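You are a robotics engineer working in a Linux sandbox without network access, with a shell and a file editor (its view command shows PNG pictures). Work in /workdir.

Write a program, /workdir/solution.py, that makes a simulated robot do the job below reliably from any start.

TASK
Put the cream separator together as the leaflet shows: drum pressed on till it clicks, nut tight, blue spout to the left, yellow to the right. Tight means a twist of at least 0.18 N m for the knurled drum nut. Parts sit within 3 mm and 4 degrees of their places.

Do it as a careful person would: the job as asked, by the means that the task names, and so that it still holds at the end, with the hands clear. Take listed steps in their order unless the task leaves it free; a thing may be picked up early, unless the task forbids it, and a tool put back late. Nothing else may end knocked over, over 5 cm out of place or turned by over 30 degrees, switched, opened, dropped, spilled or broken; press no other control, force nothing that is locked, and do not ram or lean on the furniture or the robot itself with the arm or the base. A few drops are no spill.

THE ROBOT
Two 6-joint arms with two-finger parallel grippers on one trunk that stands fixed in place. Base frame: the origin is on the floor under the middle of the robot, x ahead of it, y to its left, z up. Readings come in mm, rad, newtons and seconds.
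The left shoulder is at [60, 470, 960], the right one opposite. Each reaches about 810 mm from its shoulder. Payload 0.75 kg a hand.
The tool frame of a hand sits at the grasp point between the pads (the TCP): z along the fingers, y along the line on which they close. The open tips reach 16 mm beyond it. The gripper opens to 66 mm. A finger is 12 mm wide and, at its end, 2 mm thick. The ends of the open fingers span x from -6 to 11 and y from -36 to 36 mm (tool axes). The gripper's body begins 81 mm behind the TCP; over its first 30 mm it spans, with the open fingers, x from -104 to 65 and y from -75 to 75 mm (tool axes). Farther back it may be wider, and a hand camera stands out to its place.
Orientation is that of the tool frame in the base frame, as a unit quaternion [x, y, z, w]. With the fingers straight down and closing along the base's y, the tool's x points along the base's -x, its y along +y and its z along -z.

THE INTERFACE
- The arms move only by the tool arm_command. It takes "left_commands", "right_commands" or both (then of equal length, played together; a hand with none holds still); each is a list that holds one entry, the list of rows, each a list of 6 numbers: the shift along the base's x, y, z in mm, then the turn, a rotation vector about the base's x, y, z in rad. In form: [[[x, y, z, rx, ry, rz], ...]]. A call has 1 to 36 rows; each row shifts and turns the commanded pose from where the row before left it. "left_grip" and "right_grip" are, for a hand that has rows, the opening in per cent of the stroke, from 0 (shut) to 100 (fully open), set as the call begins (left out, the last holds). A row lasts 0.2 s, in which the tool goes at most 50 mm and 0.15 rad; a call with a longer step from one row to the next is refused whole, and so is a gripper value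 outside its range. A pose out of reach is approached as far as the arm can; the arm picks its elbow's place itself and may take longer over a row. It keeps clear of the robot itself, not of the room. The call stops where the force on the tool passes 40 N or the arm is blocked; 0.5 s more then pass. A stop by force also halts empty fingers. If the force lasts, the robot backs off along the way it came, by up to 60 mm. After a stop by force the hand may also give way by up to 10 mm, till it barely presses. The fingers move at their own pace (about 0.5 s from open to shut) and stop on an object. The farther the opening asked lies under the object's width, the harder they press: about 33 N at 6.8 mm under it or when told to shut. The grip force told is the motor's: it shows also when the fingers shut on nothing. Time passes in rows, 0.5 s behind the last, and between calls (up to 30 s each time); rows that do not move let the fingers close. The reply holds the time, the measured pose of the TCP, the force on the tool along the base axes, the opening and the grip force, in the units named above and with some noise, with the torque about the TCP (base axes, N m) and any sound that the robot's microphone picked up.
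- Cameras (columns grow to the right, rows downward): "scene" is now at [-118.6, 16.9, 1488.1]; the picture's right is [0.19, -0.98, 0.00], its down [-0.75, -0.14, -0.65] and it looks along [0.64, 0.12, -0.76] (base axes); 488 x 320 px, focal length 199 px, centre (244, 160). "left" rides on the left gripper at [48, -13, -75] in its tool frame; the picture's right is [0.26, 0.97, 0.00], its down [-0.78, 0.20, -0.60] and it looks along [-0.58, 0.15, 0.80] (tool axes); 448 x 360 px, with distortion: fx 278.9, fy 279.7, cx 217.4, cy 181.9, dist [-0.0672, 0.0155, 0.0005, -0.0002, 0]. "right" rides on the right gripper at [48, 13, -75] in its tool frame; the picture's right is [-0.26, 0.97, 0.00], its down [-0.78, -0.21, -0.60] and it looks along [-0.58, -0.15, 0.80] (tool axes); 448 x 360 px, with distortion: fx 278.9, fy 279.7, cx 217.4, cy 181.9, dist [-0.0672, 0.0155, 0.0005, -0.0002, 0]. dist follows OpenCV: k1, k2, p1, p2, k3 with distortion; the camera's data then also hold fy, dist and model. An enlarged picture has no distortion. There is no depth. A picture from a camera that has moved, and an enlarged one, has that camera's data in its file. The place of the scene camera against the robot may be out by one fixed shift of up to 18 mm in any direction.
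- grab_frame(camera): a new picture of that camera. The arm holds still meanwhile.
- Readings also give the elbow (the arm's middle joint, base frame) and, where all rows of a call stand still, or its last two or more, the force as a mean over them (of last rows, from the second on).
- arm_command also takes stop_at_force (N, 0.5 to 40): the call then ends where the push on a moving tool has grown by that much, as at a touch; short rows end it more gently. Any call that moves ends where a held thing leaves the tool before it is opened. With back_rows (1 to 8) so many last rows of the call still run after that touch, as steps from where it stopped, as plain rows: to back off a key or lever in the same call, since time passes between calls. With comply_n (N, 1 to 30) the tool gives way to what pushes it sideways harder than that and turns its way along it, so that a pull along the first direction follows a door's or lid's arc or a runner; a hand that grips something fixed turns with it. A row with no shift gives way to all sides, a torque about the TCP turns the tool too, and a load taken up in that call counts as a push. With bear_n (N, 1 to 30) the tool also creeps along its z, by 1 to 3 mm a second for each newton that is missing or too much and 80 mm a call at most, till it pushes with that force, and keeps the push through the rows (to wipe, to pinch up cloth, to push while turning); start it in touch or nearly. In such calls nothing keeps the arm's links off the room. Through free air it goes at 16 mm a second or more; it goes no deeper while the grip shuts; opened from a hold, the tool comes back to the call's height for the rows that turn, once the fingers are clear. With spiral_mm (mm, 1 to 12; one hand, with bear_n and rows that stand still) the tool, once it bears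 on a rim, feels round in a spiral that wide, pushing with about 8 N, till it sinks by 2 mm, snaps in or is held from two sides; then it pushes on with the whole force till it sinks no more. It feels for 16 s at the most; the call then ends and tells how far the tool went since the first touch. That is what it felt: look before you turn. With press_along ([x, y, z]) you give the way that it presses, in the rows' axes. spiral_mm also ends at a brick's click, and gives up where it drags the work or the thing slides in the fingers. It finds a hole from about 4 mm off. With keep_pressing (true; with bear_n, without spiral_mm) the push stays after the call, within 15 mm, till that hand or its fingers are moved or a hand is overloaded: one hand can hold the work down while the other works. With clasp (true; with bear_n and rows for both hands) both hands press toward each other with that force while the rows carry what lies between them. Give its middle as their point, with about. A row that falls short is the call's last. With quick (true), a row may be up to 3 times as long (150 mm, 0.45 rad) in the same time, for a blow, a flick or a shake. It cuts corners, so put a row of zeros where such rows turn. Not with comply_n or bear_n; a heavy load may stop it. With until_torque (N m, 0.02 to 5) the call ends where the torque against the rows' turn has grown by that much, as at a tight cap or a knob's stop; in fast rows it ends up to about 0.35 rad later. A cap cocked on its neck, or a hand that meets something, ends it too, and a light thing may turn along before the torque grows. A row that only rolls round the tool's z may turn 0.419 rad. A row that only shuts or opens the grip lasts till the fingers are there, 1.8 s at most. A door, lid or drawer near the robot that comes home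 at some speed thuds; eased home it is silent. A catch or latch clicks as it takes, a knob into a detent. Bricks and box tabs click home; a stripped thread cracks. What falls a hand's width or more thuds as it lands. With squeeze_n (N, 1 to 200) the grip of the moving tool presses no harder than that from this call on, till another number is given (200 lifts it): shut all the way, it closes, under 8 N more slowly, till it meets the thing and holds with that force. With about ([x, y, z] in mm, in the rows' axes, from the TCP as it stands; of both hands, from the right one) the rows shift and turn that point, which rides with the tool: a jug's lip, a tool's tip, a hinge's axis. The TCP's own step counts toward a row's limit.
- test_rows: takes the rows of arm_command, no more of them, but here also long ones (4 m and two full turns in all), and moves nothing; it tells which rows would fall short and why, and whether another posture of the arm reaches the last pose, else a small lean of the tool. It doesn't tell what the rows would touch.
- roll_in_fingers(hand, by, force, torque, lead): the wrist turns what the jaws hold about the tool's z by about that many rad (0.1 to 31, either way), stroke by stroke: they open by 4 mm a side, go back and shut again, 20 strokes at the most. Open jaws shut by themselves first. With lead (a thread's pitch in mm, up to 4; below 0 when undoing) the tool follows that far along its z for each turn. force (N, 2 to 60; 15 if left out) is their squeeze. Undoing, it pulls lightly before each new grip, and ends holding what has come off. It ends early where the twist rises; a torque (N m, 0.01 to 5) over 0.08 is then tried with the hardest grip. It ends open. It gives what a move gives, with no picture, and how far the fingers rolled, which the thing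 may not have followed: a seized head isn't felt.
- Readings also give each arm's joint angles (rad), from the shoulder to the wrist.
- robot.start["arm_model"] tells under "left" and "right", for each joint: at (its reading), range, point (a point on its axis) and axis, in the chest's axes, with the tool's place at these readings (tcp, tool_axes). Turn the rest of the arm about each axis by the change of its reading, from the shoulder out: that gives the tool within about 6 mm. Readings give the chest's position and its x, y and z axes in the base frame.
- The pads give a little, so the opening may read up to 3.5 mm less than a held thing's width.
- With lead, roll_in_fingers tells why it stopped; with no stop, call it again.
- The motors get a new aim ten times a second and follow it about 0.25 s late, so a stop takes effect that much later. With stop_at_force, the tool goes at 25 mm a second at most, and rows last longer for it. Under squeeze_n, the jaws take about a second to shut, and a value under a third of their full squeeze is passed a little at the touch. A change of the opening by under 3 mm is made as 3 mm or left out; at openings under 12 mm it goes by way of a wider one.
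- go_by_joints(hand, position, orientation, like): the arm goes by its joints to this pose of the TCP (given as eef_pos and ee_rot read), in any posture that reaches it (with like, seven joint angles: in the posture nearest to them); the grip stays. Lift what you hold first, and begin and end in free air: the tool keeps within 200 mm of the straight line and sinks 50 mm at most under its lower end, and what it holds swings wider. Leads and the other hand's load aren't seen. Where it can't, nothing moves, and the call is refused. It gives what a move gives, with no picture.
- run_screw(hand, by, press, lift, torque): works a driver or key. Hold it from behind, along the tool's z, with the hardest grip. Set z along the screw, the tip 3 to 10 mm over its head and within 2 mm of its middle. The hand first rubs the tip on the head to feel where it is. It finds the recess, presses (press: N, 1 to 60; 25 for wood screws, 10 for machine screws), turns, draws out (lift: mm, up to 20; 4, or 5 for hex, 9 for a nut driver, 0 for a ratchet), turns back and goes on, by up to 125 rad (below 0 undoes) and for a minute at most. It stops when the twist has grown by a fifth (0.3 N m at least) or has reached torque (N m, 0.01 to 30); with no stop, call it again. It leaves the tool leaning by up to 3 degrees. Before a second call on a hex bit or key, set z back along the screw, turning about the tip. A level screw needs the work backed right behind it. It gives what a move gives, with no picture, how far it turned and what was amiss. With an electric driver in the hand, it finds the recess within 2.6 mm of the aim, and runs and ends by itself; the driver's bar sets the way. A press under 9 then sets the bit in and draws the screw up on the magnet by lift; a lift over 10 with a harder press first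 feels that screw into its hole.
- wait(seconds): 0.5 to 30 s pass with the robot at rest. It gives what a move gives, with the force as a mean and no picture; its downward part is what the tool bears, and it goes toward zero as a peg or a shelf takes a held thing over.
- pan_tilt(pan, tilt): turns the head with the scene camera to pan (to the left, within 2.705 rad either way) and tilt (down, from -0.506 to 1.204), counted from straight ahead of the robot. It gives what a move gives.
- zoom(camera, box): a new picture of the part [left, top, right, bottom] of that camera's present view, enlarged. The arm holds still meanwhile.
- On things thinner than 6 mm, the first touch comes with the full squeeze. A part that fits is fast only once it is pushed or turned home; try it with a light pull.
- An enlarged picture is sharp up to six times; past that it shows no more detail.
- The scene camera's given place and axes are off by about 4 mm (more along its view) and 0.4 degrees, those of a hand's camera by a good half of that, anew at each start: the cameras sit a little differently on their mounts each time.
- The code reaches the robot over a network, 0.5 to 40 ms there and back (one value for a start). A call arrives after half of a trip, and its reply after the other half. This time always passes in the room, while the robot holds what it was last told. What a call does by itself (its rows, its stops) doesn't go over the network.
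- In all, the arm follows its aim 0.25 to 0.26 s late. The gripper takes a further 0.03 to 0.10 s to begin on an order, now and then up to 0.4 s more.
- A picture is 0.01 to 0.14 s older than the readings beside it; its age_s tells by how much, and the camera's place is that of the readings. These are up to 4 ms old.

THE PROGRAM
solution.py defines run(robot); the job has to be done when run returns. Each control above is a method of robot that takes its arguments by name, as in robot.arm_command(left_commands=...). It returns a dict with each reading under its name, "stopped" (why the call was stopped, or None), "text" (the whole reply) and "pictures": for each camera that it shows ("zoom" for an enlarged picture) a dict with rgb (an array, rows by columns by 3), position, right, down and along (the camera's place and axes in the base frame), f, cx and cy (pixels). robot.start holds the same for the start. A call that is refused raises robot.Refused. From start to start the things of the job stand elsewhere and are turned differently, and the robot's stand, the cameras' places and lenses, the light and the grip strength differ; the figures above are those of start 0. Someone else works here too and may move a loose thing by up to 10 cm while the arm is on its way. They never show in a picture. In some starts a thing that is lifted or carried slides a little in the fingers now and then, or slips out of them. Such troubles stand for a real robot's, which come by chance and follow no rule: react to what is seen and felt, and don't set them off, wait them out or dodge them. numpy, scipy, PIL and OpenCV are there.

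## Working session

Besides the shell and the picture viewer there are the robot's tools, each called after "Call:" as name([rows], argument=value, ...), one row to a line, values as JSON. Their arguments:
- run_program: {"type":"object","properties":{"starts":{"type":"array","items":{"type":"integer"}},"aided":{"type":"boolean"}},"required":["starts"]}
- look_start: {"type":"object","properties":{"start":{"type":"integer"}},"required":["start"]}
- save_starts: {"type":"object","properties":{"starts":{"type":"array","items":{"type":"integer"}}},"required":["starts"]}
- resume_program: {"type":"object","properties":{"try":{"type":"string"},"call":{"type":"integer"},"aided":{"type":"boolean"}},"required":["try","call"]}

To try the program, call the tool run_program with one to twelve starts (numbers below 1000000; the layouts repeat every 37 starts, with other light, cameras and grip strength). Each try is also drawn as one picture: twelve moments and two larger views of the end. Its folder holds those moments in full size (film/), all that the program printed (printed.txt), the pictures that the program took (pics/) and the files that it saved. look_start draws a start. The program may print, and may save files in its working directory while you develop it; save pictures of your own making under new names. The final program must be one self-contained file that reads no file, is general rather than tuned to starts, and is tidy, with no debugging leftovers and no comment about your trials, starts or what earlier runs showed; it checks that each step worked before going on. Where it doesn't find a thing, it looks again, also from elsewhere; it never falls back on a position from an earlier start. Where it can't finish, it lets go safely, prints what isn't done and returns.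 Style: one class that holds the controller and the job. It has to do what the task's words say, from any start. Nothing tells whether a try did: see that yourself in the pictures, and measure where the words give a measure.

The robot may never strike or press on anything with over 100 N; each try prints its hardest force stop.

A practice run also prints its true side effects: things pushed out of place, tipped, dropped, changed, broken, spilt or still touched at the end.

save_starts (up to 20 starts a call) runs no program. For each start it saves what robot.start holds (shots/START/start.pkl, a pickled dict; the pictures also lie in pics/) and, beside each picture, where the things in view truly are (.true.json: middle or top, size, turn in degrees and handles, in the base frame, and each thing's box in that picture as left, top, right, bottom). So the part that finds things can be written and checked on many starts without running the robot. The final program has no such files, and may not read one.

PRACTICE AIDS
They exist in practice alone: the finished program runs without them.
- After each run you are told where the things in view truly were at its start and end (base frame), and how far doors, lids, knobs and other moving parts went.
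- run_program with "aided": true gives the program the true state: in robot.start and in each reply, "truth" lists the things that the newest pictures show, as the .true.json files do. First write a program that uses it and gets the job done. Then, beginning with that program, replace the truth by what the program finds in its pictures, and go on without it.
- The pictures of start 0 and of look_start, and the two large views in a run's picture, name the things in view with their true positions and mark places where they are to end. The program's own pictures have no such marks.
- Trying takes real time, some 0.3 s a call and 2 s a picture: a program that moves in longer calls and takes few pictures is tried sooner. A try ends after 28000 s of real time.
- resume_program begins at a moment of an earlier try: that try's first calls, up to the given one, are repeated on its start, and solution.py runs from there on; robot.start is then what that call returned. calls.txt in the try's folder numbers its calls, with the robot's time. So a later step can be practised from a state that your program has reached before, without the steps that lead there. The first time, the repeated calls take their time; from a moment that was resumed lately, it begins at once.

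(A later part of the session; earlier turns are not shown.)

```bash
cd /workdir; cut -c1-190 runs/023_start0/log.txt
```

```text
  417 grip l 40 -> 40.3 f0.0
[558.3, 24.4, 935.6]
  418 drive l 6 miss [-0.4 0.1 -3.2|-0.4 0.3 0.4] F [-3  4  0] w40.3 
nut [561.0, 23.0, 926.0] y-33.0 drum [561.0, 23.0, 899.0] y-13.0 motor [561.0, 23.0, 820.0] y-93.0
  419 drive l 3 miss [-1.7 1.2 -1.8|-0.2 0.3 0.3] F [-5  5  1] w40.3 
  420 drive l 1 miss [-1.3 0.4 -1.5|-0.4 0.4 0.2] F [-6  6  0] w40.3 
  421 drive l 1 miss [1.3 0.6 -1.5|0.2 0.1 0.5] F [-6  6  1] w40.3 
  422 drive l 1 miss [0.5 -0.2 -1.9|-0.2 0.4 0.2] F [ 5 -7 -2] w40.3 
  423 grip l 0 -> 27.7 f32.5
M [-0.13, 0.12, 0.03]
  424 drive l 1 miss [0.7 -0.4 -0.3|-0.1 -0.1 0.1] F [ 2 -2  5] w27.7 {'push': 2, 'learn': False, 'until_torque': 0.3}
  TQ 0.3 turned -4.9 [0.08, -0.08, 0.39] nut [561.0, 23.0, 926.0] y-33.0 drum [561.0, 23.0, 899.0] y-13.0 motor [561.0, 23.0, 820.0] y-93.0
  426 drive l 1 miss [1.0 -1.1 -0.7|-0.1 -0.4 0.1] F [ 0 -3  6] w27.7 {'push': 2, 'learn': False, 'until_torque': 0.3}
  TQ 0.3 turned -9.9 [0.17, 0.01, 0.23] nut [561.0, 23.0, 926.0] y-33.0 drum [561.0, 23.0, 899.0] y-13.0 motor [561.0, 23.0, 820.0] y-93.0
  428 drive l 1 miss [1.3 -1.7 -0.6|-0.2 -0.5 -0.1] F [ 3 -5  5] w27.4 {'push': 2, 'learn': False, 'until_torque': 0.3}
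  TQ 0.3 turned -15.1 [0.19, -0.14, 0.17] nut [561.0, 23.0, 926.0] y-33.0 drum [561.0, 23.0, 899.0] y-13.0 motor [561.0, 23.0, 820.0] y-93.0
  430 drive l 1 miss [0.8 -1.3 -0.5|-0.2 -0.7 0.4] F [ 0 -2  4] w27.0 {'push': 2, 'learn': False, 'until_torque': 0.3}
  TQ 0.3 turned -19.7 [0.05, -0.2, 0.2] nut [561.0, 23.0, 926.0] y-33.0 drum [561.0, 23.0, 899.0] y-13.0 motor [561.0, 23.0, 820.0] y-93.0
  432 drive l 1 miss [-0.7 -0.7 -0.5|-0.3 -0.4 0.6] F [ 0 -2  2] w27.0 {'push': 2, 'learn': False, 'until_torque': 0.3}
  TQ 0.3 turned -24.5 [-0.01, -0.2, 0.28] nut [561.0, 23.0, 926.0] y-34.0 drum [561.0, 23.0, 899.0] y-14.0 motor [561.0, 23.0, 820.0] y-94.0
  434 grip l 40 -> 40.3 f0.1
  435 drive l 6 miss [0.6 1.1 -0.0|-0.3 0.0 0.3] F [-4  5  1] w40.3 
  436 drive l 1 miss [0.9 0.2 1.1|0.0 -0.4 0.2] F [-1  2  1] w40.3 
  437 drive l 1 miss [-0.4 -0.2 -0.0|-0.1 0.0 0.2] F [ 0  2 -1] w40.3 
  438 grip l 0 -> 27.7 f32.9
M [0.02, 0.06, 0.08]
  439 drive l 1 miss [0.9 -0.6 -0.5|0.1 -0.0 0.5] F [ 1 -2  5] w27.7 {'push': 2, 'learn': False, 'until_torque': 0.5}
  TQ 0.5 turned -4.5 [0.03, 0.06, 0.3] nut [561.0, 23.0, 926.0] y-34.0 drum [561.0, 23.0, 899.0] y-14.0 motor [561.0, 23.0, 820.0] y-94.0
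  441 drive l 1 miss [1.5 -1.4 -0.4|-0.2 -0.3 -0.1] F [ 3 -4  5] w27.4 {'push': 2, 'learn': False, 'until_torque': 0.5}
  TQ 0.5 turned -10.1 [-0.03, 0.13, -0.07] nut [561.0, 23.0, 926.0] y-34.0 drum [561.0, 23.0, 899.0] y-14.0 motor [561.0, 23.0, 820.0] y-94.0
  443 drive l 1 miss [1.7 -2.3 -0.7|-0.1 -0.5 -0.2] F [ 5 -7  5] w27.4 {'push': 2, 'learn': False, 'until_torque': 0.5}
  TQ 0.5 turned -15.2 [0.17, -0.07, 0.02] nut [561.0, 23.0, 926.0] y-34.0 drum [561.0, 23.0, 899.0] y-14.0 motor [561.0, 23.0, 820.0] y-94.0
  445 drive l 1 miss [1.1 -1.9 -0.9|-0.3 -0.7 -0.1] F [ 4 -5  3] w27.0 {'push': 2, 'learn': False, 'until_torque': 0.5}
  TQ 0.5 turned -20.1 [0.11, -0.25, 0.24] nut [561.0, 23.0, 926.0] y-34.0 drum [561.0, 23.0, 899.0] y-14.0 motor [561.0, 23.0, 820.0] y-94.0
  447 drive l 1 miss [-1.0 -1.5 -0.7|-0.1 -0.8 0.1] F [ 2 -4  1] w27.0 {'push': 2, 'learn': False, 'until_torque': 0.5}
  TQ 0.5 turned -24.9 [-0.08, -0.27, 0.06] nut [560.0, 23.0, 926.0] y-35.0 drum [560.0, 23.0, 899.0] y-14.0 motor [560.0, 22.0, 820.0] y-95.0
  449 grip l 40 -> 40.3 f0.2
  450 drive l 6 miss [0.8 0.7 0.6|-0.0 0.2 0.1] F [-4  6  0] w40.3 
  451 drive l 1 miss [1.3 0.3 1.8|-0.3 -0.4 0.0] F [ 4 -2  2] w40.3 
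  452 drive l 1 miss [0.1 -0.0 0.4|0.0 0.0 -0.1] F [-3  3  0] w40.3 
  453 grip l 0 -> 27.4 f33.3
M [0.12, -0.02, 0.23]
  454 drive l 1 miss [0.9 -0.6 -0.4|-0.3 -0.2 0.4] F [ 1 -3  7] w27.7 {'push': 2, 'learn': False, 'until_torque': 0.8}
  TQ 0.8 turned -4.6 [0.09, 0.05, 0.35] nut [560.0, 22.0, 926.0] y-35.0 drum [560.0, 22.0, 899.0] y-15.0 motor [560.0, 22.0, 820.0] y-95.0
  456 drive l 1 miss [1.5 -1.4 -0.8|-0.1 -0.1 0.0] F [ 3 -4  6] w27.4 {'push': 2, 'learn': False, 'until_torque': 0.8}
  TQ 0.8 turned -10.0 [0.06, -0.01, 0.23] nut [560.0, 22.0, 926.0] y-35.0 drum [560.0, 22.0, 899.0] y-15.0 motor [560.0, 22.0, 820.0] y-95.0
  458 drive l 1 miss [1.8 -2.2 -0.7|-0.3 -0.5 0.1] F [ 8 -9  5] w27.0 {'push': 2, 'learn': False, 'until_torque': 0.8}
  TQ 0.8 turned -15.0 [0.07, -0.04, 0.15] nut [560.0, 22.0, 926.0] y-35.0 drum [560.0, 22.0, 899.0] y-15.0 motor [560.0, 22.0, 820.0] y-95.0
  460 drive l 1 miss [0.9 -2.0 -0.9|-0.2 -0.7 -0.1] F [ 7 -8  6] w27.4 {'push': 2, 'learn': False, 'until_torque': 0.8}
  TQ 0.8 turned -20.1 [0.08, -0.16, 0.12] nut [560.0, 22.0, 926.0] y-35.0 drum [560.0, 22.0, 899.0] y-15.0 motor [560.0, 22.0, 820.0] y-95.0
  462 drive l 1 miss [-1.9 -2.4 -0.9|-0.0 -0.8 -0.4] F [ 2 -4  2] w27.0 {'push': 2, 'learn': False, 'until_torque': 0.8}
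  TQ 0.8 turned -25.5 [0.01, -0.32, 0.11] nut [558.0, 21.0, 926.0] y-37.0 drum [558.0, 21.0, 899.0] y-17.0 motor [558.0, 21.0, 820.0] y-97.0
  464 grip l 40 -> 40.3 f0.0
  465 drive l 6 miss [-1.2 0.2 -1.2|-0.1 -0.0 0.1] F [-6  5  1] w40.3 
  466 drive l 1 miss [-0.1 -0.7 -0.4|0.0 0.2 -0.0] F [-5  7  0] w40.3 
  467 grip l 0 -> 27.4 f33.5
M [-0.12, 0.15, -0.1]
  468 drive l 1 miss [1.3 -0.9 -0.2|0.1 0.1 0.3] F [-1 -2  7] w27.4 {'push': 2, 'learn': False}
  TQ None turned -4.7 [0.03, 0.09, 0.32] nut [558.0, 21.0, 926.0] y-37.0 drum [558.0, 21.0, 899.0] y-17.0 motor [558.0, 21.0, 820.0] y-97.0
  470 drive l 1 miss [1.9 -2.0 -0.3|-0.2 -0.2 0.1] F [ 6 -6  5] w27.0 {'push': 2, 'learn': False}
  TQ None turned -9.9 [0.03, 0.02, 0.12] nut [558.0, 21.0, 926.0] y-37.0 drum [558.0, 21.0, 899.0] y-17.0 motor [558.0, 21.0, 820.0] y-97.0
  472 drive l 1 miss [2.5 -3.2 -0.3|-0.3 -0.6 -0.2] F [  9 -11   4] w26.2 {'push': 2, 'learn': False}
  TQ None turned -15.2 [0.05, -0.08, 0.24] nut [558.0, 21.0, 926.0] y-37.0 drum [558.0, 21.0, 899.0] y-17.0 motor [558.0, 21.0, 820.0] y-97.0
  474 drive l 1 miss [-0.6 -6.0 -0.1|-0.5 -0.7 -0.3] F [  9 -10   2] w26.2 {'push': 2, 'learn': False}
  TQ None turned -20.4 [-0.04, -0.25, 0.18] nut [555.0, 19.0, 926.0] y-40.0 drum [555.0, 19.0, 899.0] y-20.0 motor [555.0, 19.0, 820.0] y-100.0
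  476 drive l 1 miss [-5.8 -9.4 -0.1|-0.5 -0.8 -0.2] F [ 5 -8  2] w26.2 {'push': 2, 'learn': False}
  TQ None turned -25.3 [-0.16, -0.19, 0.14] nut [550.0, 16.0, 926.0] y-45.0 drum [550.0, 16.0, 899.0] y-25.0 motor [550.0, 16.0, 820.0] y-105.0
  478 grip l 40 -> 40.3 f0.0
END calls 478 real 128s sim 48s cpu 1s {'zoom': (20, 8), 'arm_command': (42, 121)}
```

```bash
cd /workdir; ls; wc -l src/*.py
```

```text
__pycache__
build.py
bundle.pkl
collect.py
dev.py
fit0.py
fit1.py
fr4.py
jl.py
kin.py
lg.sh
lib0.py
mont.py
mosaic.py
off.py
old
pics
runs
sep.py
shapes0.py
shots
solution.py
src
start0
t1.py
t2.py
t3.py
t4.py
t5.py
t6.py
tab2.py
tq.py
trk.py
v
  133 src/a_head.py
  151 src/b_shapes.py
  101 src/c_pictures.py
   71 src/d_consts.py
   96 src/e_state.py
  110 src/f_fit.py
  137 src/g_find.py
  145 src/h_motion.py
  115 src/i_plan.py
  147 src/j_look.py
   96 src/k_job.py
 1302 total
```

```bash
cd /workdir; cat src/a_head.py src/b_shapes.py src/c_pictures.py src/d_consts.py
```

```text
"""Puts the cream separator together, guided by the head camera and both hand cameras.

Lengths are in mm, angles in rad, poses are 4 x 4 matrices. One filter holds everything that is
uncertain (camera errors, arm errors, the poses of the parts) and is fed by matching the outlines
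of the parts' shapes against the edges in the pictures.
"""
import itertools
from types import SimpleNamespace as Record

import cv2
import numpy as np
from numpy.linalg import inv, norm
from scipy.spatial import ConvexHull, cKDTree
from scipy.spatial.transform import Rotation

PI = np.pi
UP = np.array([0.0, 0.0, 1.0])


# ---------------------------------------------------------------- poses

def frame(shift=(0, 0, 0), turn=(0, 0, 0)):
    pose = np.eye(4)
    pose[:3, :3] = cv2.Rodrigues(np.array(turn, float))[0]
    pose[:3, 3] = shift
    return pose


def twist(step):
    return frame(step[:3], step[3:])


def untwist(pose):
    return np.r_[pose[:3, 3], Rotation.from_matrix(pose[:3, :3]).as_rotvec()]


def about(axis, angle):
    """Turns about a coordinate axis, for one angle or an array of them."""
    i, j = (axis + 1) % 3, (axis + 2) % 3
    pose = np.zeros(np.shape(angle) + (4, 4))
    pose[..., axis, axis] = pose[..., 3, 3] = 1
    pose[..., i, i] = pose[..., j, j] = np.cos(angle)
    pose[..., j, i] = np.sin(angle)
    pose[..., i, j] = -np.sin(angle)
    return pose


def moved(pose, points):
    return points @ pose[:3, :3].T + pose[:3, 3]


def raised(pose, height):
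    return frame(height * UP) @ pose


def unit(vectors):
    return vectors / (norm(vectors, axis=-1, keepdims=True) + 1e-12)


def lean(pose):
    return np.arccos(np.clip(pose[2, 2], -1, 1))


def tool_pointing(heading, tilt):
    """The tool turned to a heading and tilted outward from straight down, closing level."""
    return about(2, heading) @ about(1, PI - tilt)


# ---------------------------------------------------------------- the arms

SHOULDERS = {"left": (60, 470, 960), "right": (60, -470, 960)}
OTHER = {"left": "right", "right": "left"}
SIDE = {"left": 1, "right": -1}
UPPER_ARM, FOREARM, WRIST_TO_TCP, ELBOW_BEND = 305.9, 300.0, 199.7, 0.1964
FLANGE = frame((WRIST_TO_TCP, 0, 0), (0, PI / 2, 0))
JOINT_AXES = (2, 1, 1, 0, 1, 2)
JOINT_LOW = np.array([-2.0, -1.5, 0.53, -2.6, 0.22, -2.7])
JOINT_HIGH = np.array([2.0, 1.15, 2.8, 2.6, 2.1, 2.7])
JOINT_GIVE = np.array([2.8, 2.8, 2.8, 12, 10, 10]) / 1000      # rad per N m
JOINT_PLAY = np.array([4.3, 4, 7, 2.5, 2, 4.5]) / 1000         # rad that friction holds back
STROKE = 66.0
TRUNK_FRONT, TRUNK_TOP = 190.0, 850.0


def link_frames(q):
    """The frames of the six links in the shoulder's axes; the last is the tool's."""
    waist = about(2, q[0])
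    upper = waist @ about(1, q[1] + ELBOW_BEND - PI / 2)
    fore = upper @ frame((UPPER_ARM, 0, 0), (0, q[2] - ELBOW_BEND, 0))
    roll = fore @ frame((FOREARM, 0, 0), (q[3], 0, 0))
    pitch = roll @ about(1, q[4])
    return [waist, upper, fore, roll, pitch, pitch @ about(0, q[5]) @ FLANGE]


def joint_angles(tool):
    """Joint angles for tool poses in the shoulder's axes; out of reach gives a straight elbow."""
    wrist = tool[..., :3, 3] - WRIST_TO_TCP * tool[..., :3, 2]
    span = norm(wrist, axis=-1)
    rise = np.arcsin(wrist[..., 2] / span)
    waist = np.arctan2(wrist[..., 1], wrist[..., 0])
    inner, outer = (np.arccos(np.clip((a * a + span ** 2 - b * b) / (2 * a * span), -1, 1))
                    for a, b in ((UPPER_ARM, FOREARM), (FOREARM, UPPER_ARM)))
    rest = about(1, rise - outer) @ about(2, -waist) @ tool @ inv(FLANGE)
    return np.stack([waist, PI / 2 - ELBOW_BEND - rise - inner, inner + outer + ELBOW_BEND,
                     np.arctan2(rest[..., 1, 0], -rest[..., 2, 0]),
                     np.arccos(np.clip(rest[..., 0, 0], -1, 1)),
                     np.arctan2(rest[..., 0, 1], rest[..., 0, 2])], -1)


def joint_torques(links, point, force, first=6):
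    """What a force (N) at a point does to the first so many joints, in N m."""
    axes = np.array([link[:3, k] for link, k in zip(links, JOINT_AXES)])
    arms = point - np.array([link[:3, 3] for link in links])
    return (np.cross(arms, force) * axes).sum(1) * (np.arange(6) < first) / 1000


def weight_torques(links):
    masses = ((0.8, 1, (153, 0, 0)), (0.9, 2, (180, 0, 0)), (0.7, 5, (-8, 0, -115)))
    return sum(joint_torques(links, moved(links[k], np.array(centre)), -9.81 * mass * UP, k + 1)
               for mass, k, centre in masses)


def within_range(q, slack=0.0):
    return ((q > JOINT_LOW - slack) & (q < JOINT_HIGH + slack)).all(-1)


def strain(q):
    """How awkward postures are; infinite beyond the joints' ranges."""
    cost = ((np.maximum(0, 0.95 - q[..., 2]) / 0.3) ** 2 + (np.maximum(0, 0.6 - q[..., 4]) / 0.3) ** 2
            + 0.5 * q[..., 3] ** 2 + 0.15 * q[..., 5] ** 2)
    return np.where(within_range(q), cost, np.inf)


# ---------------------------------------------------------------- shapes

def thinned(points, step):
    """About one point for each cube of the given size, in shuffled order."""
    kept = np.unique(np.round(points / step).astype(int), axis=0, return_index=True)[1]
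    return points[np.random.default_rng(0).permutation(kept)]


def lathe(profile, place=np.eye(4)):
    """A body of revolution from (radius, height, whether the crease there shows as an edge)."""
    profile = np.array(profile, float)
    corners, rings = profile[:, :2], []
    for a, b in zip(corners, corners[1:]):
        for r, z in np.linspace(a, b, int(norm(b - a) / 1.5) + 2):
            angles = np.linspace(0, 2 * PI, int(r * 4.2) + 2)
            rings.append(np.c_[r * np.cos(angles), r * np.sin(angles), np.full(len(angles), z)])
    middle = (corners[:, 1].min() + corners[:, 1].max()) / 2
    return Record(profile=corners, creases=np.flatnonzero(profile[:, 2]), planes=None, place=place,
                  skin=moved(place, np.vstack(rings)), centre=middle * UP,
                  size=norm(corners - (0, middle), axis=1).max())


def block(*sections, step=1.5):
    """The convex body around rectangles, each (z, x from, x to, y from, y to)."""
    corners = np.array([(x, y, s[0]) for s in sections for x in s[1:3] for y in s[3:5]], float)
    hull, skin = ConvexHull(corners), []
    for triangle in corners[hull.simplices]:
        n = int(norm(triangle - triangle[[1, 2, 0]], axis=1).max() / step) + 1
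        i, j = np.triu_indices(n + 1)
        skin.append(np.c_[i, j - i, n - j] / n @ triangle)
    centre = corners.mean(0)
    return Record(corners=corners, planes=np.unique(hull.equations.round(5), axis=0), place=np.eye(4),
                  skin=np.vstack([thinned(np.vstack(skin), step), corners]), centre=centre,
                  size=norm(corners - centre, axis=1).max())


def box(x, y, z, step=1.5):
    return block((z[0], *x, *y), (z[1], *x, *y), step=step)


def tube(length):
    return lathe([(0, 0, 0), (9.6, 0, 0), (9.6, length, 1), (0, length, 0)],
                 frame((0, -60.5, 17), (PI / 2, 0, 0)))


TABLE, BOARD_THICKNESS = 750.0, 8.0
BOARD_HALF = np.array([165.0, 400.0])
SHAPES = {
    "board": [box((-165, 165), (-400, 400), (-0.1, 0), 10)],
    "leaflet": [box((0, 2), (-211, 211), (0, 300), 3)],
    "holder": [lathe([(6.5, 0, 0), (18, 0, 1), (18, 20, 1), (6.5, 20, 1), (6.5, 0, 0)])],
    "motor": [lathe([(0, 0, 0), (74, 0, 0), (76, 8, 1), (75, 29, 0), (69, 70, 0), (65, 95, 0),
                     (60, 100, 1), (60, 118, 1), (56.8, 118, 1), (56.8, 100, 0), (11.7, 100, 0),
                     (11.7, 106, 1), (4.8, 106, 0), (4.8, 123, 0), (4, 124, 1), (0, 124, 0)])],
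    "drum": [lathe([(0, 0, 0), (29, 0, 1), (29, 11.3, 1), (24, 11.3, 0), (11, 34, 1), (6.9, 34, 0),
                    (6.9, 55.7, 1), (5.2, 55.7, 0), (5.2, 69, 1), (0, 69, 0)])],
    "cone": [lathe([(24, 0, 0), (26, 0, 1), (13.7, 20, 0), (10.8, 20, 0), (10.8, 34, 1), (7.3, 34, 1),
                    (7.3, 18, 0), (24, 0, 0)])],
    "cover": [lathe([(27, 0, 0), (29, 0, 1), (29, 7.6, 1), (17.3, 28.2, 1), (17.3, 43, 0), (16.4, 44, 1),
                     (7.3, 44, 1), (7.3, 28, 0), (27, 0, 0)])],
    "nut": [lathe([(5.8, 0, 0), (14.4, 0, 1), (14.4, 10.9, 0), (13.8, 12, 1), (5.8, 12, 1), (5.8, 0, 0)])],
    "blue spout": [lathe([(31, 0, 0), (54.5, 0, 0), (54.5, 6.5, 0), (60, 6.5, 1), (60, 32, 1), (56.8, 32, 1),
                          (56.8, 9.5, 0), (34, 9.5, 0), (34, 25, 1), (31, 25, 1), (31, 0, 1)]), tube(80.5)],
    "yellow spout": [lathe([(21.5, 6, 0), (54.5, 0, 0), (54.5, 6.5, 0), (60, 6.5, 1), (60, 32, 1), (56.8, 32, 1),
                            (56.8, 9.5, 0), (24.9, 9.5, 0), (24.9, 22.4, 1), (21.5, 22.4, 1), (21.5, 6, 1)]),
                     tube(65.5)],
    "chamber": [lathe([(0, 0, 0), (54.5, 0, 0), (54.5, 6.5, 0), (60, 6.5, 1), (60, 42, 1), (56.8, 42, 1),
                       (56.8, 11, 0), (26.5, 11, 0), (26.5, 21.8, 1), (24, 21.8, 1), (24, 11, 0), (0, 11, 0)])],
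    "float": [lathe([(0, 0, 0), (21.5, 0, 1), (21.5, 16, 1), (19.5, 18, 1), (4, 18, 0), (4, 23, 1), (0, 23, 0)])],
    "bowl": [lathe([(0, 0, 0), (54, 0, 1), (54, 5.6, 0), (58, 5.6, 0), (92, 42.5, 1), (92, 84, 1), (88.2, 84, 1),
                    (88.2, 45, 1), (57, 10.5, 1), (11, 10.5, 0), (11, 28, 1), (7.3, 28, 1), (7.3, 10, 0),
                    (0, 10, 0)])],
    "stopper": [lathe([(0, 0, 0), (5.5, 0, 1), (5.5, 14.5, 0), (10, 14.5, 1), (10, 18, 1), (4.5, 18, 0), (4.5, 88, 0),
                       (0, 88, 0)]), box((-21.3, 21.3), (-5.4, 5.4), (88.3, 103.4))],
}

SKINS = {name: np.vstack([body.skin for body in bodies]) for name, bodies in SHAPES.items()}
SPARSE = {name: thinned(skin, 5) for name, skin in SKINS.items()}
ROUND = [name for name, bodies in SHAPES.items() if len(bodies) == 1 and bodies[0].planes is None]

# The hand in tool axes. A finger's pad lies at y = 0.
FINGER = block((16, -1, 8, 0, 2), (0, -6, 11, 0, 8), (-20, -15, 16, 0, 17), (-50, -35, 26, 0, 27),
               (-78, -30, 32, 0, 29), step=4)
PAD = block((16, -1, 8, 0, 0.1), (0, -6, 11, 0, 0.1), (-20, -15, 16, 0, 0.1), step=1).skin
PALM = [block((-100, -20, 15, -76, 76), (-76, -20, 15, -76, 76), step=6),
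        box((-38, 33), (-35, 35), (-100, -76), 6), box((-40, 18), (-28, 28), (-140, -100), 6),
        box((-112, -40), (-25, 25), (-140, -93), 6), box((-35, 35), (-35, 35), (-215, -140), 8)]
CAMERA_CASE = {"left": box((33, 65), (-24, -3), (-93, -73), 5), "right": box((33, 65), (3, 24), (-93, -73), 5)}
CAMERA_MOUNT = {"left": ((48, -13, -75), (-0.58, 0.15, 0.8)), "right": ((48, 13, -75), (-0.58, -0.15, 0.8))}
ARM_LINK = box((-40, 320), (-40, 40), (-40, 40), 12)


def outline(body, eye, step):
    """Points on a body's creases and silhouette seen from eye, with tangents and surface normals."""
    if body.planes is not None:
        parts = [np.zeros((0, 9))]
        for a, b in itertools.combinations(body.corners, 2):
            outward = np.sign((a + b) / 2 - body.centre) * (a == b)
            if np.count_nonzero(outward) == 2 and np.count_nonzero(outward * (eye - a) > 0) == 1:
                n = int(np.clip(norm(b - a) / step, 1, 120))
                points = a + np.outer((np.arange(n) + 0.5) / n, b - a)
                parts.append(np.c_[points, np.tile(np.r_[unit(b - a), unit(outward)], (n, 1))])
        return np.split(np.vstack(parts), 3, axis=1)
    corners = body.profile
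    along = unit(np.diff(corners, axis=0))
    outward = along[:, ::-1] * (1, -1)
    at_corner = unit(np.r_[outward[:1], outward] + np.r_[outward, outward[-1:]])
    bearing, rows = np.arctan2(eye[1], eye[0]), [np.zeros((0, 8))]
    for i in body.creases:
        n = int(np.clip(2 * PI * corners[i, 0] / step, 8, 100))
        rows.append(np.c_[bearing + (np.arange(n) + 0.5) * 2 * PI / n,
                          np.tile([*corners[i], 0, 0, *at_corner[i], 1], (n, 1))])
    for a, b, direction, normal in zip(corners, corners[1:], along, outward):
        if b[1] - a[1] > 2:
            grazing = (a[0] + direction[0] / direction[1] * (eye[2] - a[1])) / (norm(eye[:2]) + 1e-6)
            if abs(grazing) < 0.98:
                n = int(np.clip(norm(b - a) / step, 1, 25))
                places = a + np.outer((np.arange(n) + 0.5) / n, b - a)
                rows += [np.c_[np.full(n, bearing + side * np.arccos(grazing)), places,
                               np.tile([*direction, *normal, 0], (n, 1))] for side in (1, -1)]
    rows = np.vstack(rows)
    c, s = np.cos(rows[:, 0]), np.sin(rows[:, 0])
    points, tangents, normals = (np.c_[rows[:, k] * c, rows[:, k] * s, rows[:, k + 1]] for k in (1, 3, 5))
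    return points, tangents + rows[:, 7:] * np.c_[-s, c, 0 * c], normals


def hides(body, points, eye, margin):
    """Which points a body hides from the eye; all in the body's axes."""
    rays = eye - points
    share = np.clip(((body.centre - points) * rays).sum(1) / (rays ** 2).sum(1), 0, 1)
    near = norm(points + share[:, None] * rays - body.centre, axis=1) < body.size + margin
    if not near.any():
        return near
    p, d = points[near], rays[near]
    if body.planes is not None:
        rate = d @ body.planes[:, :3].T + 1e-9
        t = (margin - p @ body.planes[:, :3].T - body.planes[:, 3]) / rate
        near[near] = np.where(rate < 0, t, 0).max(1).clip(0) < np.where(rate > 0, t, 1).min(1).clip(None, 1)
        return near
    (r0, z0), (dr, dz) = body.profile[:-1].T, np.diff(body.profile, axis=0).T
    dz = np.where(abs(dz) < 1e-3, 1e-3, dz)
    radius, growth = r0 + dr / dz * (p[:, 2:] - z0), dr / dz * d[:, 2:]
    a = (d[:, :2] ** 2).sum(1)[:, None] - growth ** 2 + 1e-12
    b = (p[:, :2] * d[:, :2]).sum(1)[:, None] - radius * growth
    square = b * b - a * ((p[:, :2] ** 2).sum(1)[:, None] - radius ** 2)
    t = (np.multiply.outer((1, -1), np.sqrt(abs(square))) - b) / a
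    part = (p[:, 2:] + t * d[:, 2:] - z0) / dz
    near[near] = ((square > 0) & (t > 0) & (t < 1) & (part >= 0) & (part <= 1)).any((0, 2))
    return near


# ---------------------------------------------------------------- pictures

def picture(camera, shot):
    """A camera's picture with its lens data and a field that holds the direction of its edges."""
    given = frame(shot["position"], Rotation.from_matrix(
        np.c_[shot["right"], shot["down"], shot["along"]]).as_rotvec())
    rgb = np.ascontiguousarray(shot["rgb"][..., :3])
    tones = np.sqrt(rgb.astype(np.float32) / 255 + 0.02)
    tones = cv2.GaussianBlur(2 * tones - tones.mean(2, keepdims=True), (0, 0), 0.8)
    smooth = cv2.GaussianBlur(tones, (0, 0), 0.6)
    slope = (cv2.Sobel(smooth, -1, 1, 0) + 1j * cv2.Sobel(smooth, -1, 0, 1)) / 8
    field = (slope ** 2).sum(2)
    power, across = abs(field), np.angle(field) / 2
    rows, columns = np.indices(power.shape, np.float32)
    noise = np.sqrt(np.median(power[power > 0])) if power.any() else 1.0
    for side in (1, -1):
        field *= power >= cv2.remap(power, columns + side * np.cos(across), rows + side * np.sin(across),
                                    cv2.INTER_LINEAR)
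    return Record(camera=camera, given=given, rgb=rgb, tones=tones, noise=noise, blurred={},
                  field=(field / (power + (4 * noise) ** 2)).astype(np.complex64),
                  size=np.array(power.shape[::-1]), bend=shot.get("dist", (0, 0))[:2],
                  focal=np.array([shot["f"], shot.get("fy", shot["f"])]),
                  centre=np.array([shot["cx"], shot["cy"]]) - 0.5)


def project(pic, points):
    flat = points[..., :2] / np.maximum(points[..., 2:], 1)
    square = np.minimum((flat ** 2).sum(-1, keepdims=True), 2)
    return flat * (1 + pic.bend[0] * square + pic.bend[1] * square ** 2) * pic.focal + pic.centre


def in_picture(pic, points):
    pixels = project(pic, points)
    return (points[:, 2] > 25) & ((pixels > 3) & (pixels < pic.size - 4)).all(1)


def trace(pic, camera, points, tangents):
    """Pixels of outline points, the outline's normals there, and the pixels' rate per mm of shift."""
    local = moved(inv(camera), points)
    pixels = project(pic, local)
    rates = np.stack([project(pic, local + 0.01 * axis) - pixels for axis in camera[:3, :3]], -1) / 0.01
    along = unit((rates @ tangents[..., None])[..., 0])
    return pixels, along[:, ::-1] * (1, -1), rates


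def agreement(pic, pixels, normals, blur):
    """How well edges run along outlines, summed over their points; pixels is points x 2 x trials."""
    if blur not in pic.blurred:
        pairs = pic.field.view(np.float32).reshape(pic.field.shape + (2,))
        field = (cv2.GaussianBlur(pairs, (0, 0), blur) * np.float32(2.5 * blur)).view(np.complex64)[..., 0]
        field[[0, -1]] = field[:, [0, -1]] = 0
        pic.blurred[blur] = (field / np.maximum(abs(field), 1)).ravel()
    columns, rows = ((pixels[:, k] + 0.5).astype(np.int32).clip(0, pic.size[k] - 1) for k in (0, 1))
    wanted = ((normals[:, 0] - 1j * normals[:, 1]) ** 2).astype(np.complex64)
    return (wanted @ pic.blurred[blur][rows * pic.size[0] + columns]).real


def nearest_edges(pic, pixels, normals, reach):
    """The distance along each normal to the likeliest edge, and how clear that edge is."""
    offsets = np.arange(-int(reach) - 2, int(reach) + 2.01, 0.5)
    line = pixels[:, None] + offsets[:, None] * normals[:, None]
    aside = 1.5 * normals[:, None, ::-1] * (1, -1)
    before, middle, after = (cv2.remap(pic.tones, (line + k * aside).astype(np.float32), None, cv2.INTER_LINEAR,
                                       borderMode=cv2.BORDER_REPLICATE) for k in (-1, 0, 1))
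    profile = (before + middle + after) / 3
    slope = norm(profile[:, 2:] - profile[:, :-2], axis=2)
    left, peak, right, offsets = slope[:, :-2], slope[:, 1:-1], slope[:, 2:], offsets[2:-2]
    crosswise = norm(after - before, axis=2)[:, 2:-2] / 3
    clear = peak / (peak + 4 * pic.noise) * (
        (peak >= left) & (peak > right) & (peak > 2.5 * pic.noise) & (peak > 2 * crosswise))
    best = np.arange(len(pixels)), (clear * np.exp(-(offsets / reach) ** 2)).argmax(1)
    shift = 0.25 * (left[best] - right[best]) / (left[best] - 2 * peak[best] + right[best] - 1e-9)
    return offsets[best[1]] + shift.clip(-0.25, 0.25), clear[best]


def unhidden(points, eye, obstacles):
    seen = np.ones(len(points), bool)
    for body, to_body, margin in obstacles:
        if seen.any():
            seen[seen] = ~hides(body, moved(to_body, points[seen]), moved(to_body, eye), margin)
    return seen


def as_obstacles(bodies, pose):
    return [(body, inv(pose @ body.place), 0.0) for body in bodies]


def visible_outline(pic, camera, bodies, pose, obstacles, spacing=5):
    """The outline points of a part that a camera sees, and their tangents, in the part's axes."""
    eye, found = moved(inv(pose), camera[:3, 3]), []
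    for body in bodies:
        step = spacing * norm(eye - moved(body.place, body.centre)) / pic.focal[0]
        points, tangents, normals = outline(body, moved(inv(body.place), eye), step)
        found.append(np.c_[moved(body.place, points), tangents @ body.place[:3, :3].T,
                           moved(body.place, points + 0.4 * normals)])
    found = np.vstack(found)
    found = found[in_picture(pic, moved(inv(camera) @ pose, found[:, :3]))]
    found = found[unhidden(moved(pose, found[:, 6:]), camera[:3, 3], obstacles)]
    return found[:, :3], found[:, 3:6]


# ---------------------------------------------------------------- the job

# The parts in the leaflet's order, each with the height of its foot over the motor's when it is on.
SEATS = {"drum": 106.5, "cone": 122.0, "cover": 118.0, "nut": 162.0, "blue spout": 111.5, "yellow spout": 137.0,
         "chamber": 162.5, "float": 173.5, "bowl": 198.5, "stopper": 212.0}
HEADINGS = {"blue spout": PI, "yellow spout": 0.0, "stopper": PI / 2}
# How far over its seat a part first meets a close fit.
GATES = {"drum": 18, "cone": 24, "cover": 16, "nut": 14, "blue spout": 14, "yellow spout": 7, "chamber": 7,
         "float": 11, "bowl": 6, "stopper": 14}
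# Where round parts are held: distance of the place from the axis, its width, the opening for it,
# the height of the fingers' lowest point and of the place's top, and what speaks against it.
HOLDS = {"drum": [(0, 13.8, 34, 37, 55.7, 0)], "cone": [(0, 21.6, 40, 22.5, 34, 0)],
         "cover": [(0, 34.6, 53, 30.5, 43, 0)], "nut": [(0, 28.8, 46, 2.5, 11, 0)],
         "blue spout": [(58.4, 3.2, 19, 14, 32, 0)],
         "yellow spout": [(0, 49.8, 64, 12.5, 22.4, 0), (58.4, 3.2, 19, 14, 32, 0.5)],
         "chamber": [(0, 53, 65, 14, 21.8, 0.5), (58.4, 3.2, 19, 20, 42, 0)],
         "float": [(0, 43, 55, 7, 16, 0), (0, 8, 22, 19.7, 23, 3)], "bowl": [(90.1, 3.8, 24, 56, 84, 0)]}
DROPS = {"float": 5.5}
WIDE = ("blue spout", "yellow spout", "chamber", "bowl")
LYING = about(0, 1.617)
TURNS = about(2, np.radians(np.arange(0, 360, 10)))
PARKED = {hand: np.array([0.25 * side, -0.55, 1.95, 0, 1.6, 0]) for hand, side in SIDE.items()}
MAP_CORNER, MAP_CELL, MAP_SHAPE = np.array([0.0, -900.0]), 2.0, (520, 900)

SCENE_ERROR = (12, 12, 12, 0.008, 0.008, 0.008)
ARM_ERRORS = {"joints": (0.025, 0.025, 0.025, 0.06, 0.06, 0.06), "base": (15, 15, 12, 0.01, 0.01, 0.01),
              "mount": (2.5, 2.5, 2.5, 0.004, 0.004, 0.004), "slack": (0.6, 0.6, 0.6, 0.003, 0.003, 0.003)}
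# Log colours against the board's: brightness, red over blue, green over both.
COLOURS = {"motor": (0.34, -0.44, -0.05), "drum": (-0.35, -0.44, -0.08), "cone": (-0.54, -0.65, 0.35),
           "cover": (-0.28, -0.3, -0.04), "nut": (-0.3, 0.4, 0.13), "blue spout": (-0.41, -1.06, -0.11),
           "yellow spout": (-0.32, 0.46, 0.27), "chamber": (0.19, -0.46, -0.04), "float": (0.5, -0.56, -0.08),
           "bowl": (-0.22, -0.48, -0.05), "stopper": (-1.1, -0.5, -0.08), "leaflet": (0.3, -0.5, -0.06)}
MATCHED, WELL_MATCHED = 0.4, 0.55       # share of an outline that lies on edges
# How far a part may have shifted and turned unseen: at rest, and in the hand (tool axes).
RESTING = (0.5, 0.5, 0.2, 0.004, 0.004, 0.004)
RELEASED = (1.0, 1.0, 2.0, 0.02, 0.02, 0.0)
GRIPPED = (2.0, 0.4, 2.0, 0.015, 0.04, 0.015)
HELD = (0.3, 0.1, 0.3, 0.003, 0.01, 0.003)
SLIPPED = (4.0, 0.5, 4.0, 0.04, 0.15, 0.04)


def grips_of(name):
    """The ways to hold a part: kinds of grip, each as tool poses in the part's axes at several turns."""
    kinds = []
    for radius, width, opening, floor, top, cost in HOLDS.get(name, []):
        for tilt in np.radians(np.arange(0, 70 if radius else 115, 7.5)):
            pad = moved(tool_pointing(0, tilt), PAD[PAD[:, 2] > (-20 if tilt < 1.2 else -2)])
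            reach = pad[pad[:, 2] < pad[:, 2].min() + top - floor, 0]
            middle = (reach.min() + reach.max()) / 2 if radius else reach.mean()
            for side in {radius, -radius}:
                tool = frame((-middle, side, floor - pad[:, 2].min())) @ tool_pointing(0, tilt)
                kinds.append(Record(tools=TURNS @ tool, opening=opening, cost=cost + 1.5 * tilt ** 2, wall=radius,
                                    width=width + (np.ptp(reach) ** 2 / (8 * radius) if radius else 0),
                                    contact=np.array([0, side, (floor + top) / 2])))
    if name == "stopper":
        places = [(0, 96, 12, 30, 0, 0), (-12, 96, 12, 30, 0, 0.3), (0, 96, 44, 62, PI / 2, 0.5)]
        places += [(0, height, 9, 26, turn, 2) for height in (70, 45) for turn in np.radians([0, 45, 90, 135])]
        for (along, height, width, opening, turn, cost), depth in itertools.product(places, (8, 3)):
            for tilt in np.radians(np.arange(0 if height > 90 else 45, 136, 7.5)):
                tool = frame((along, 0, height)) @ tool_pointing(0, tilt) @ frame((-3.5, 0, depth - 16))
                kinds.append(Record(tools=about(2, turn + np.array([0, PI])) @ tool, opening=opening, width=width,
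                                    cost=cost + 0.5 * tilt ** 2 + (depth < 8), wall=0,
                                    contact=np.array([0, 0, height])))
    return kinds


def map_cells(points):
    cells = ((points[:, :2] - MAP_CORNER) / MAP_CELL).astype(int).clip(0, np.subtract(MAP_SHAPE, 1))
    return cells[:, 0], cells[:, 1]
```

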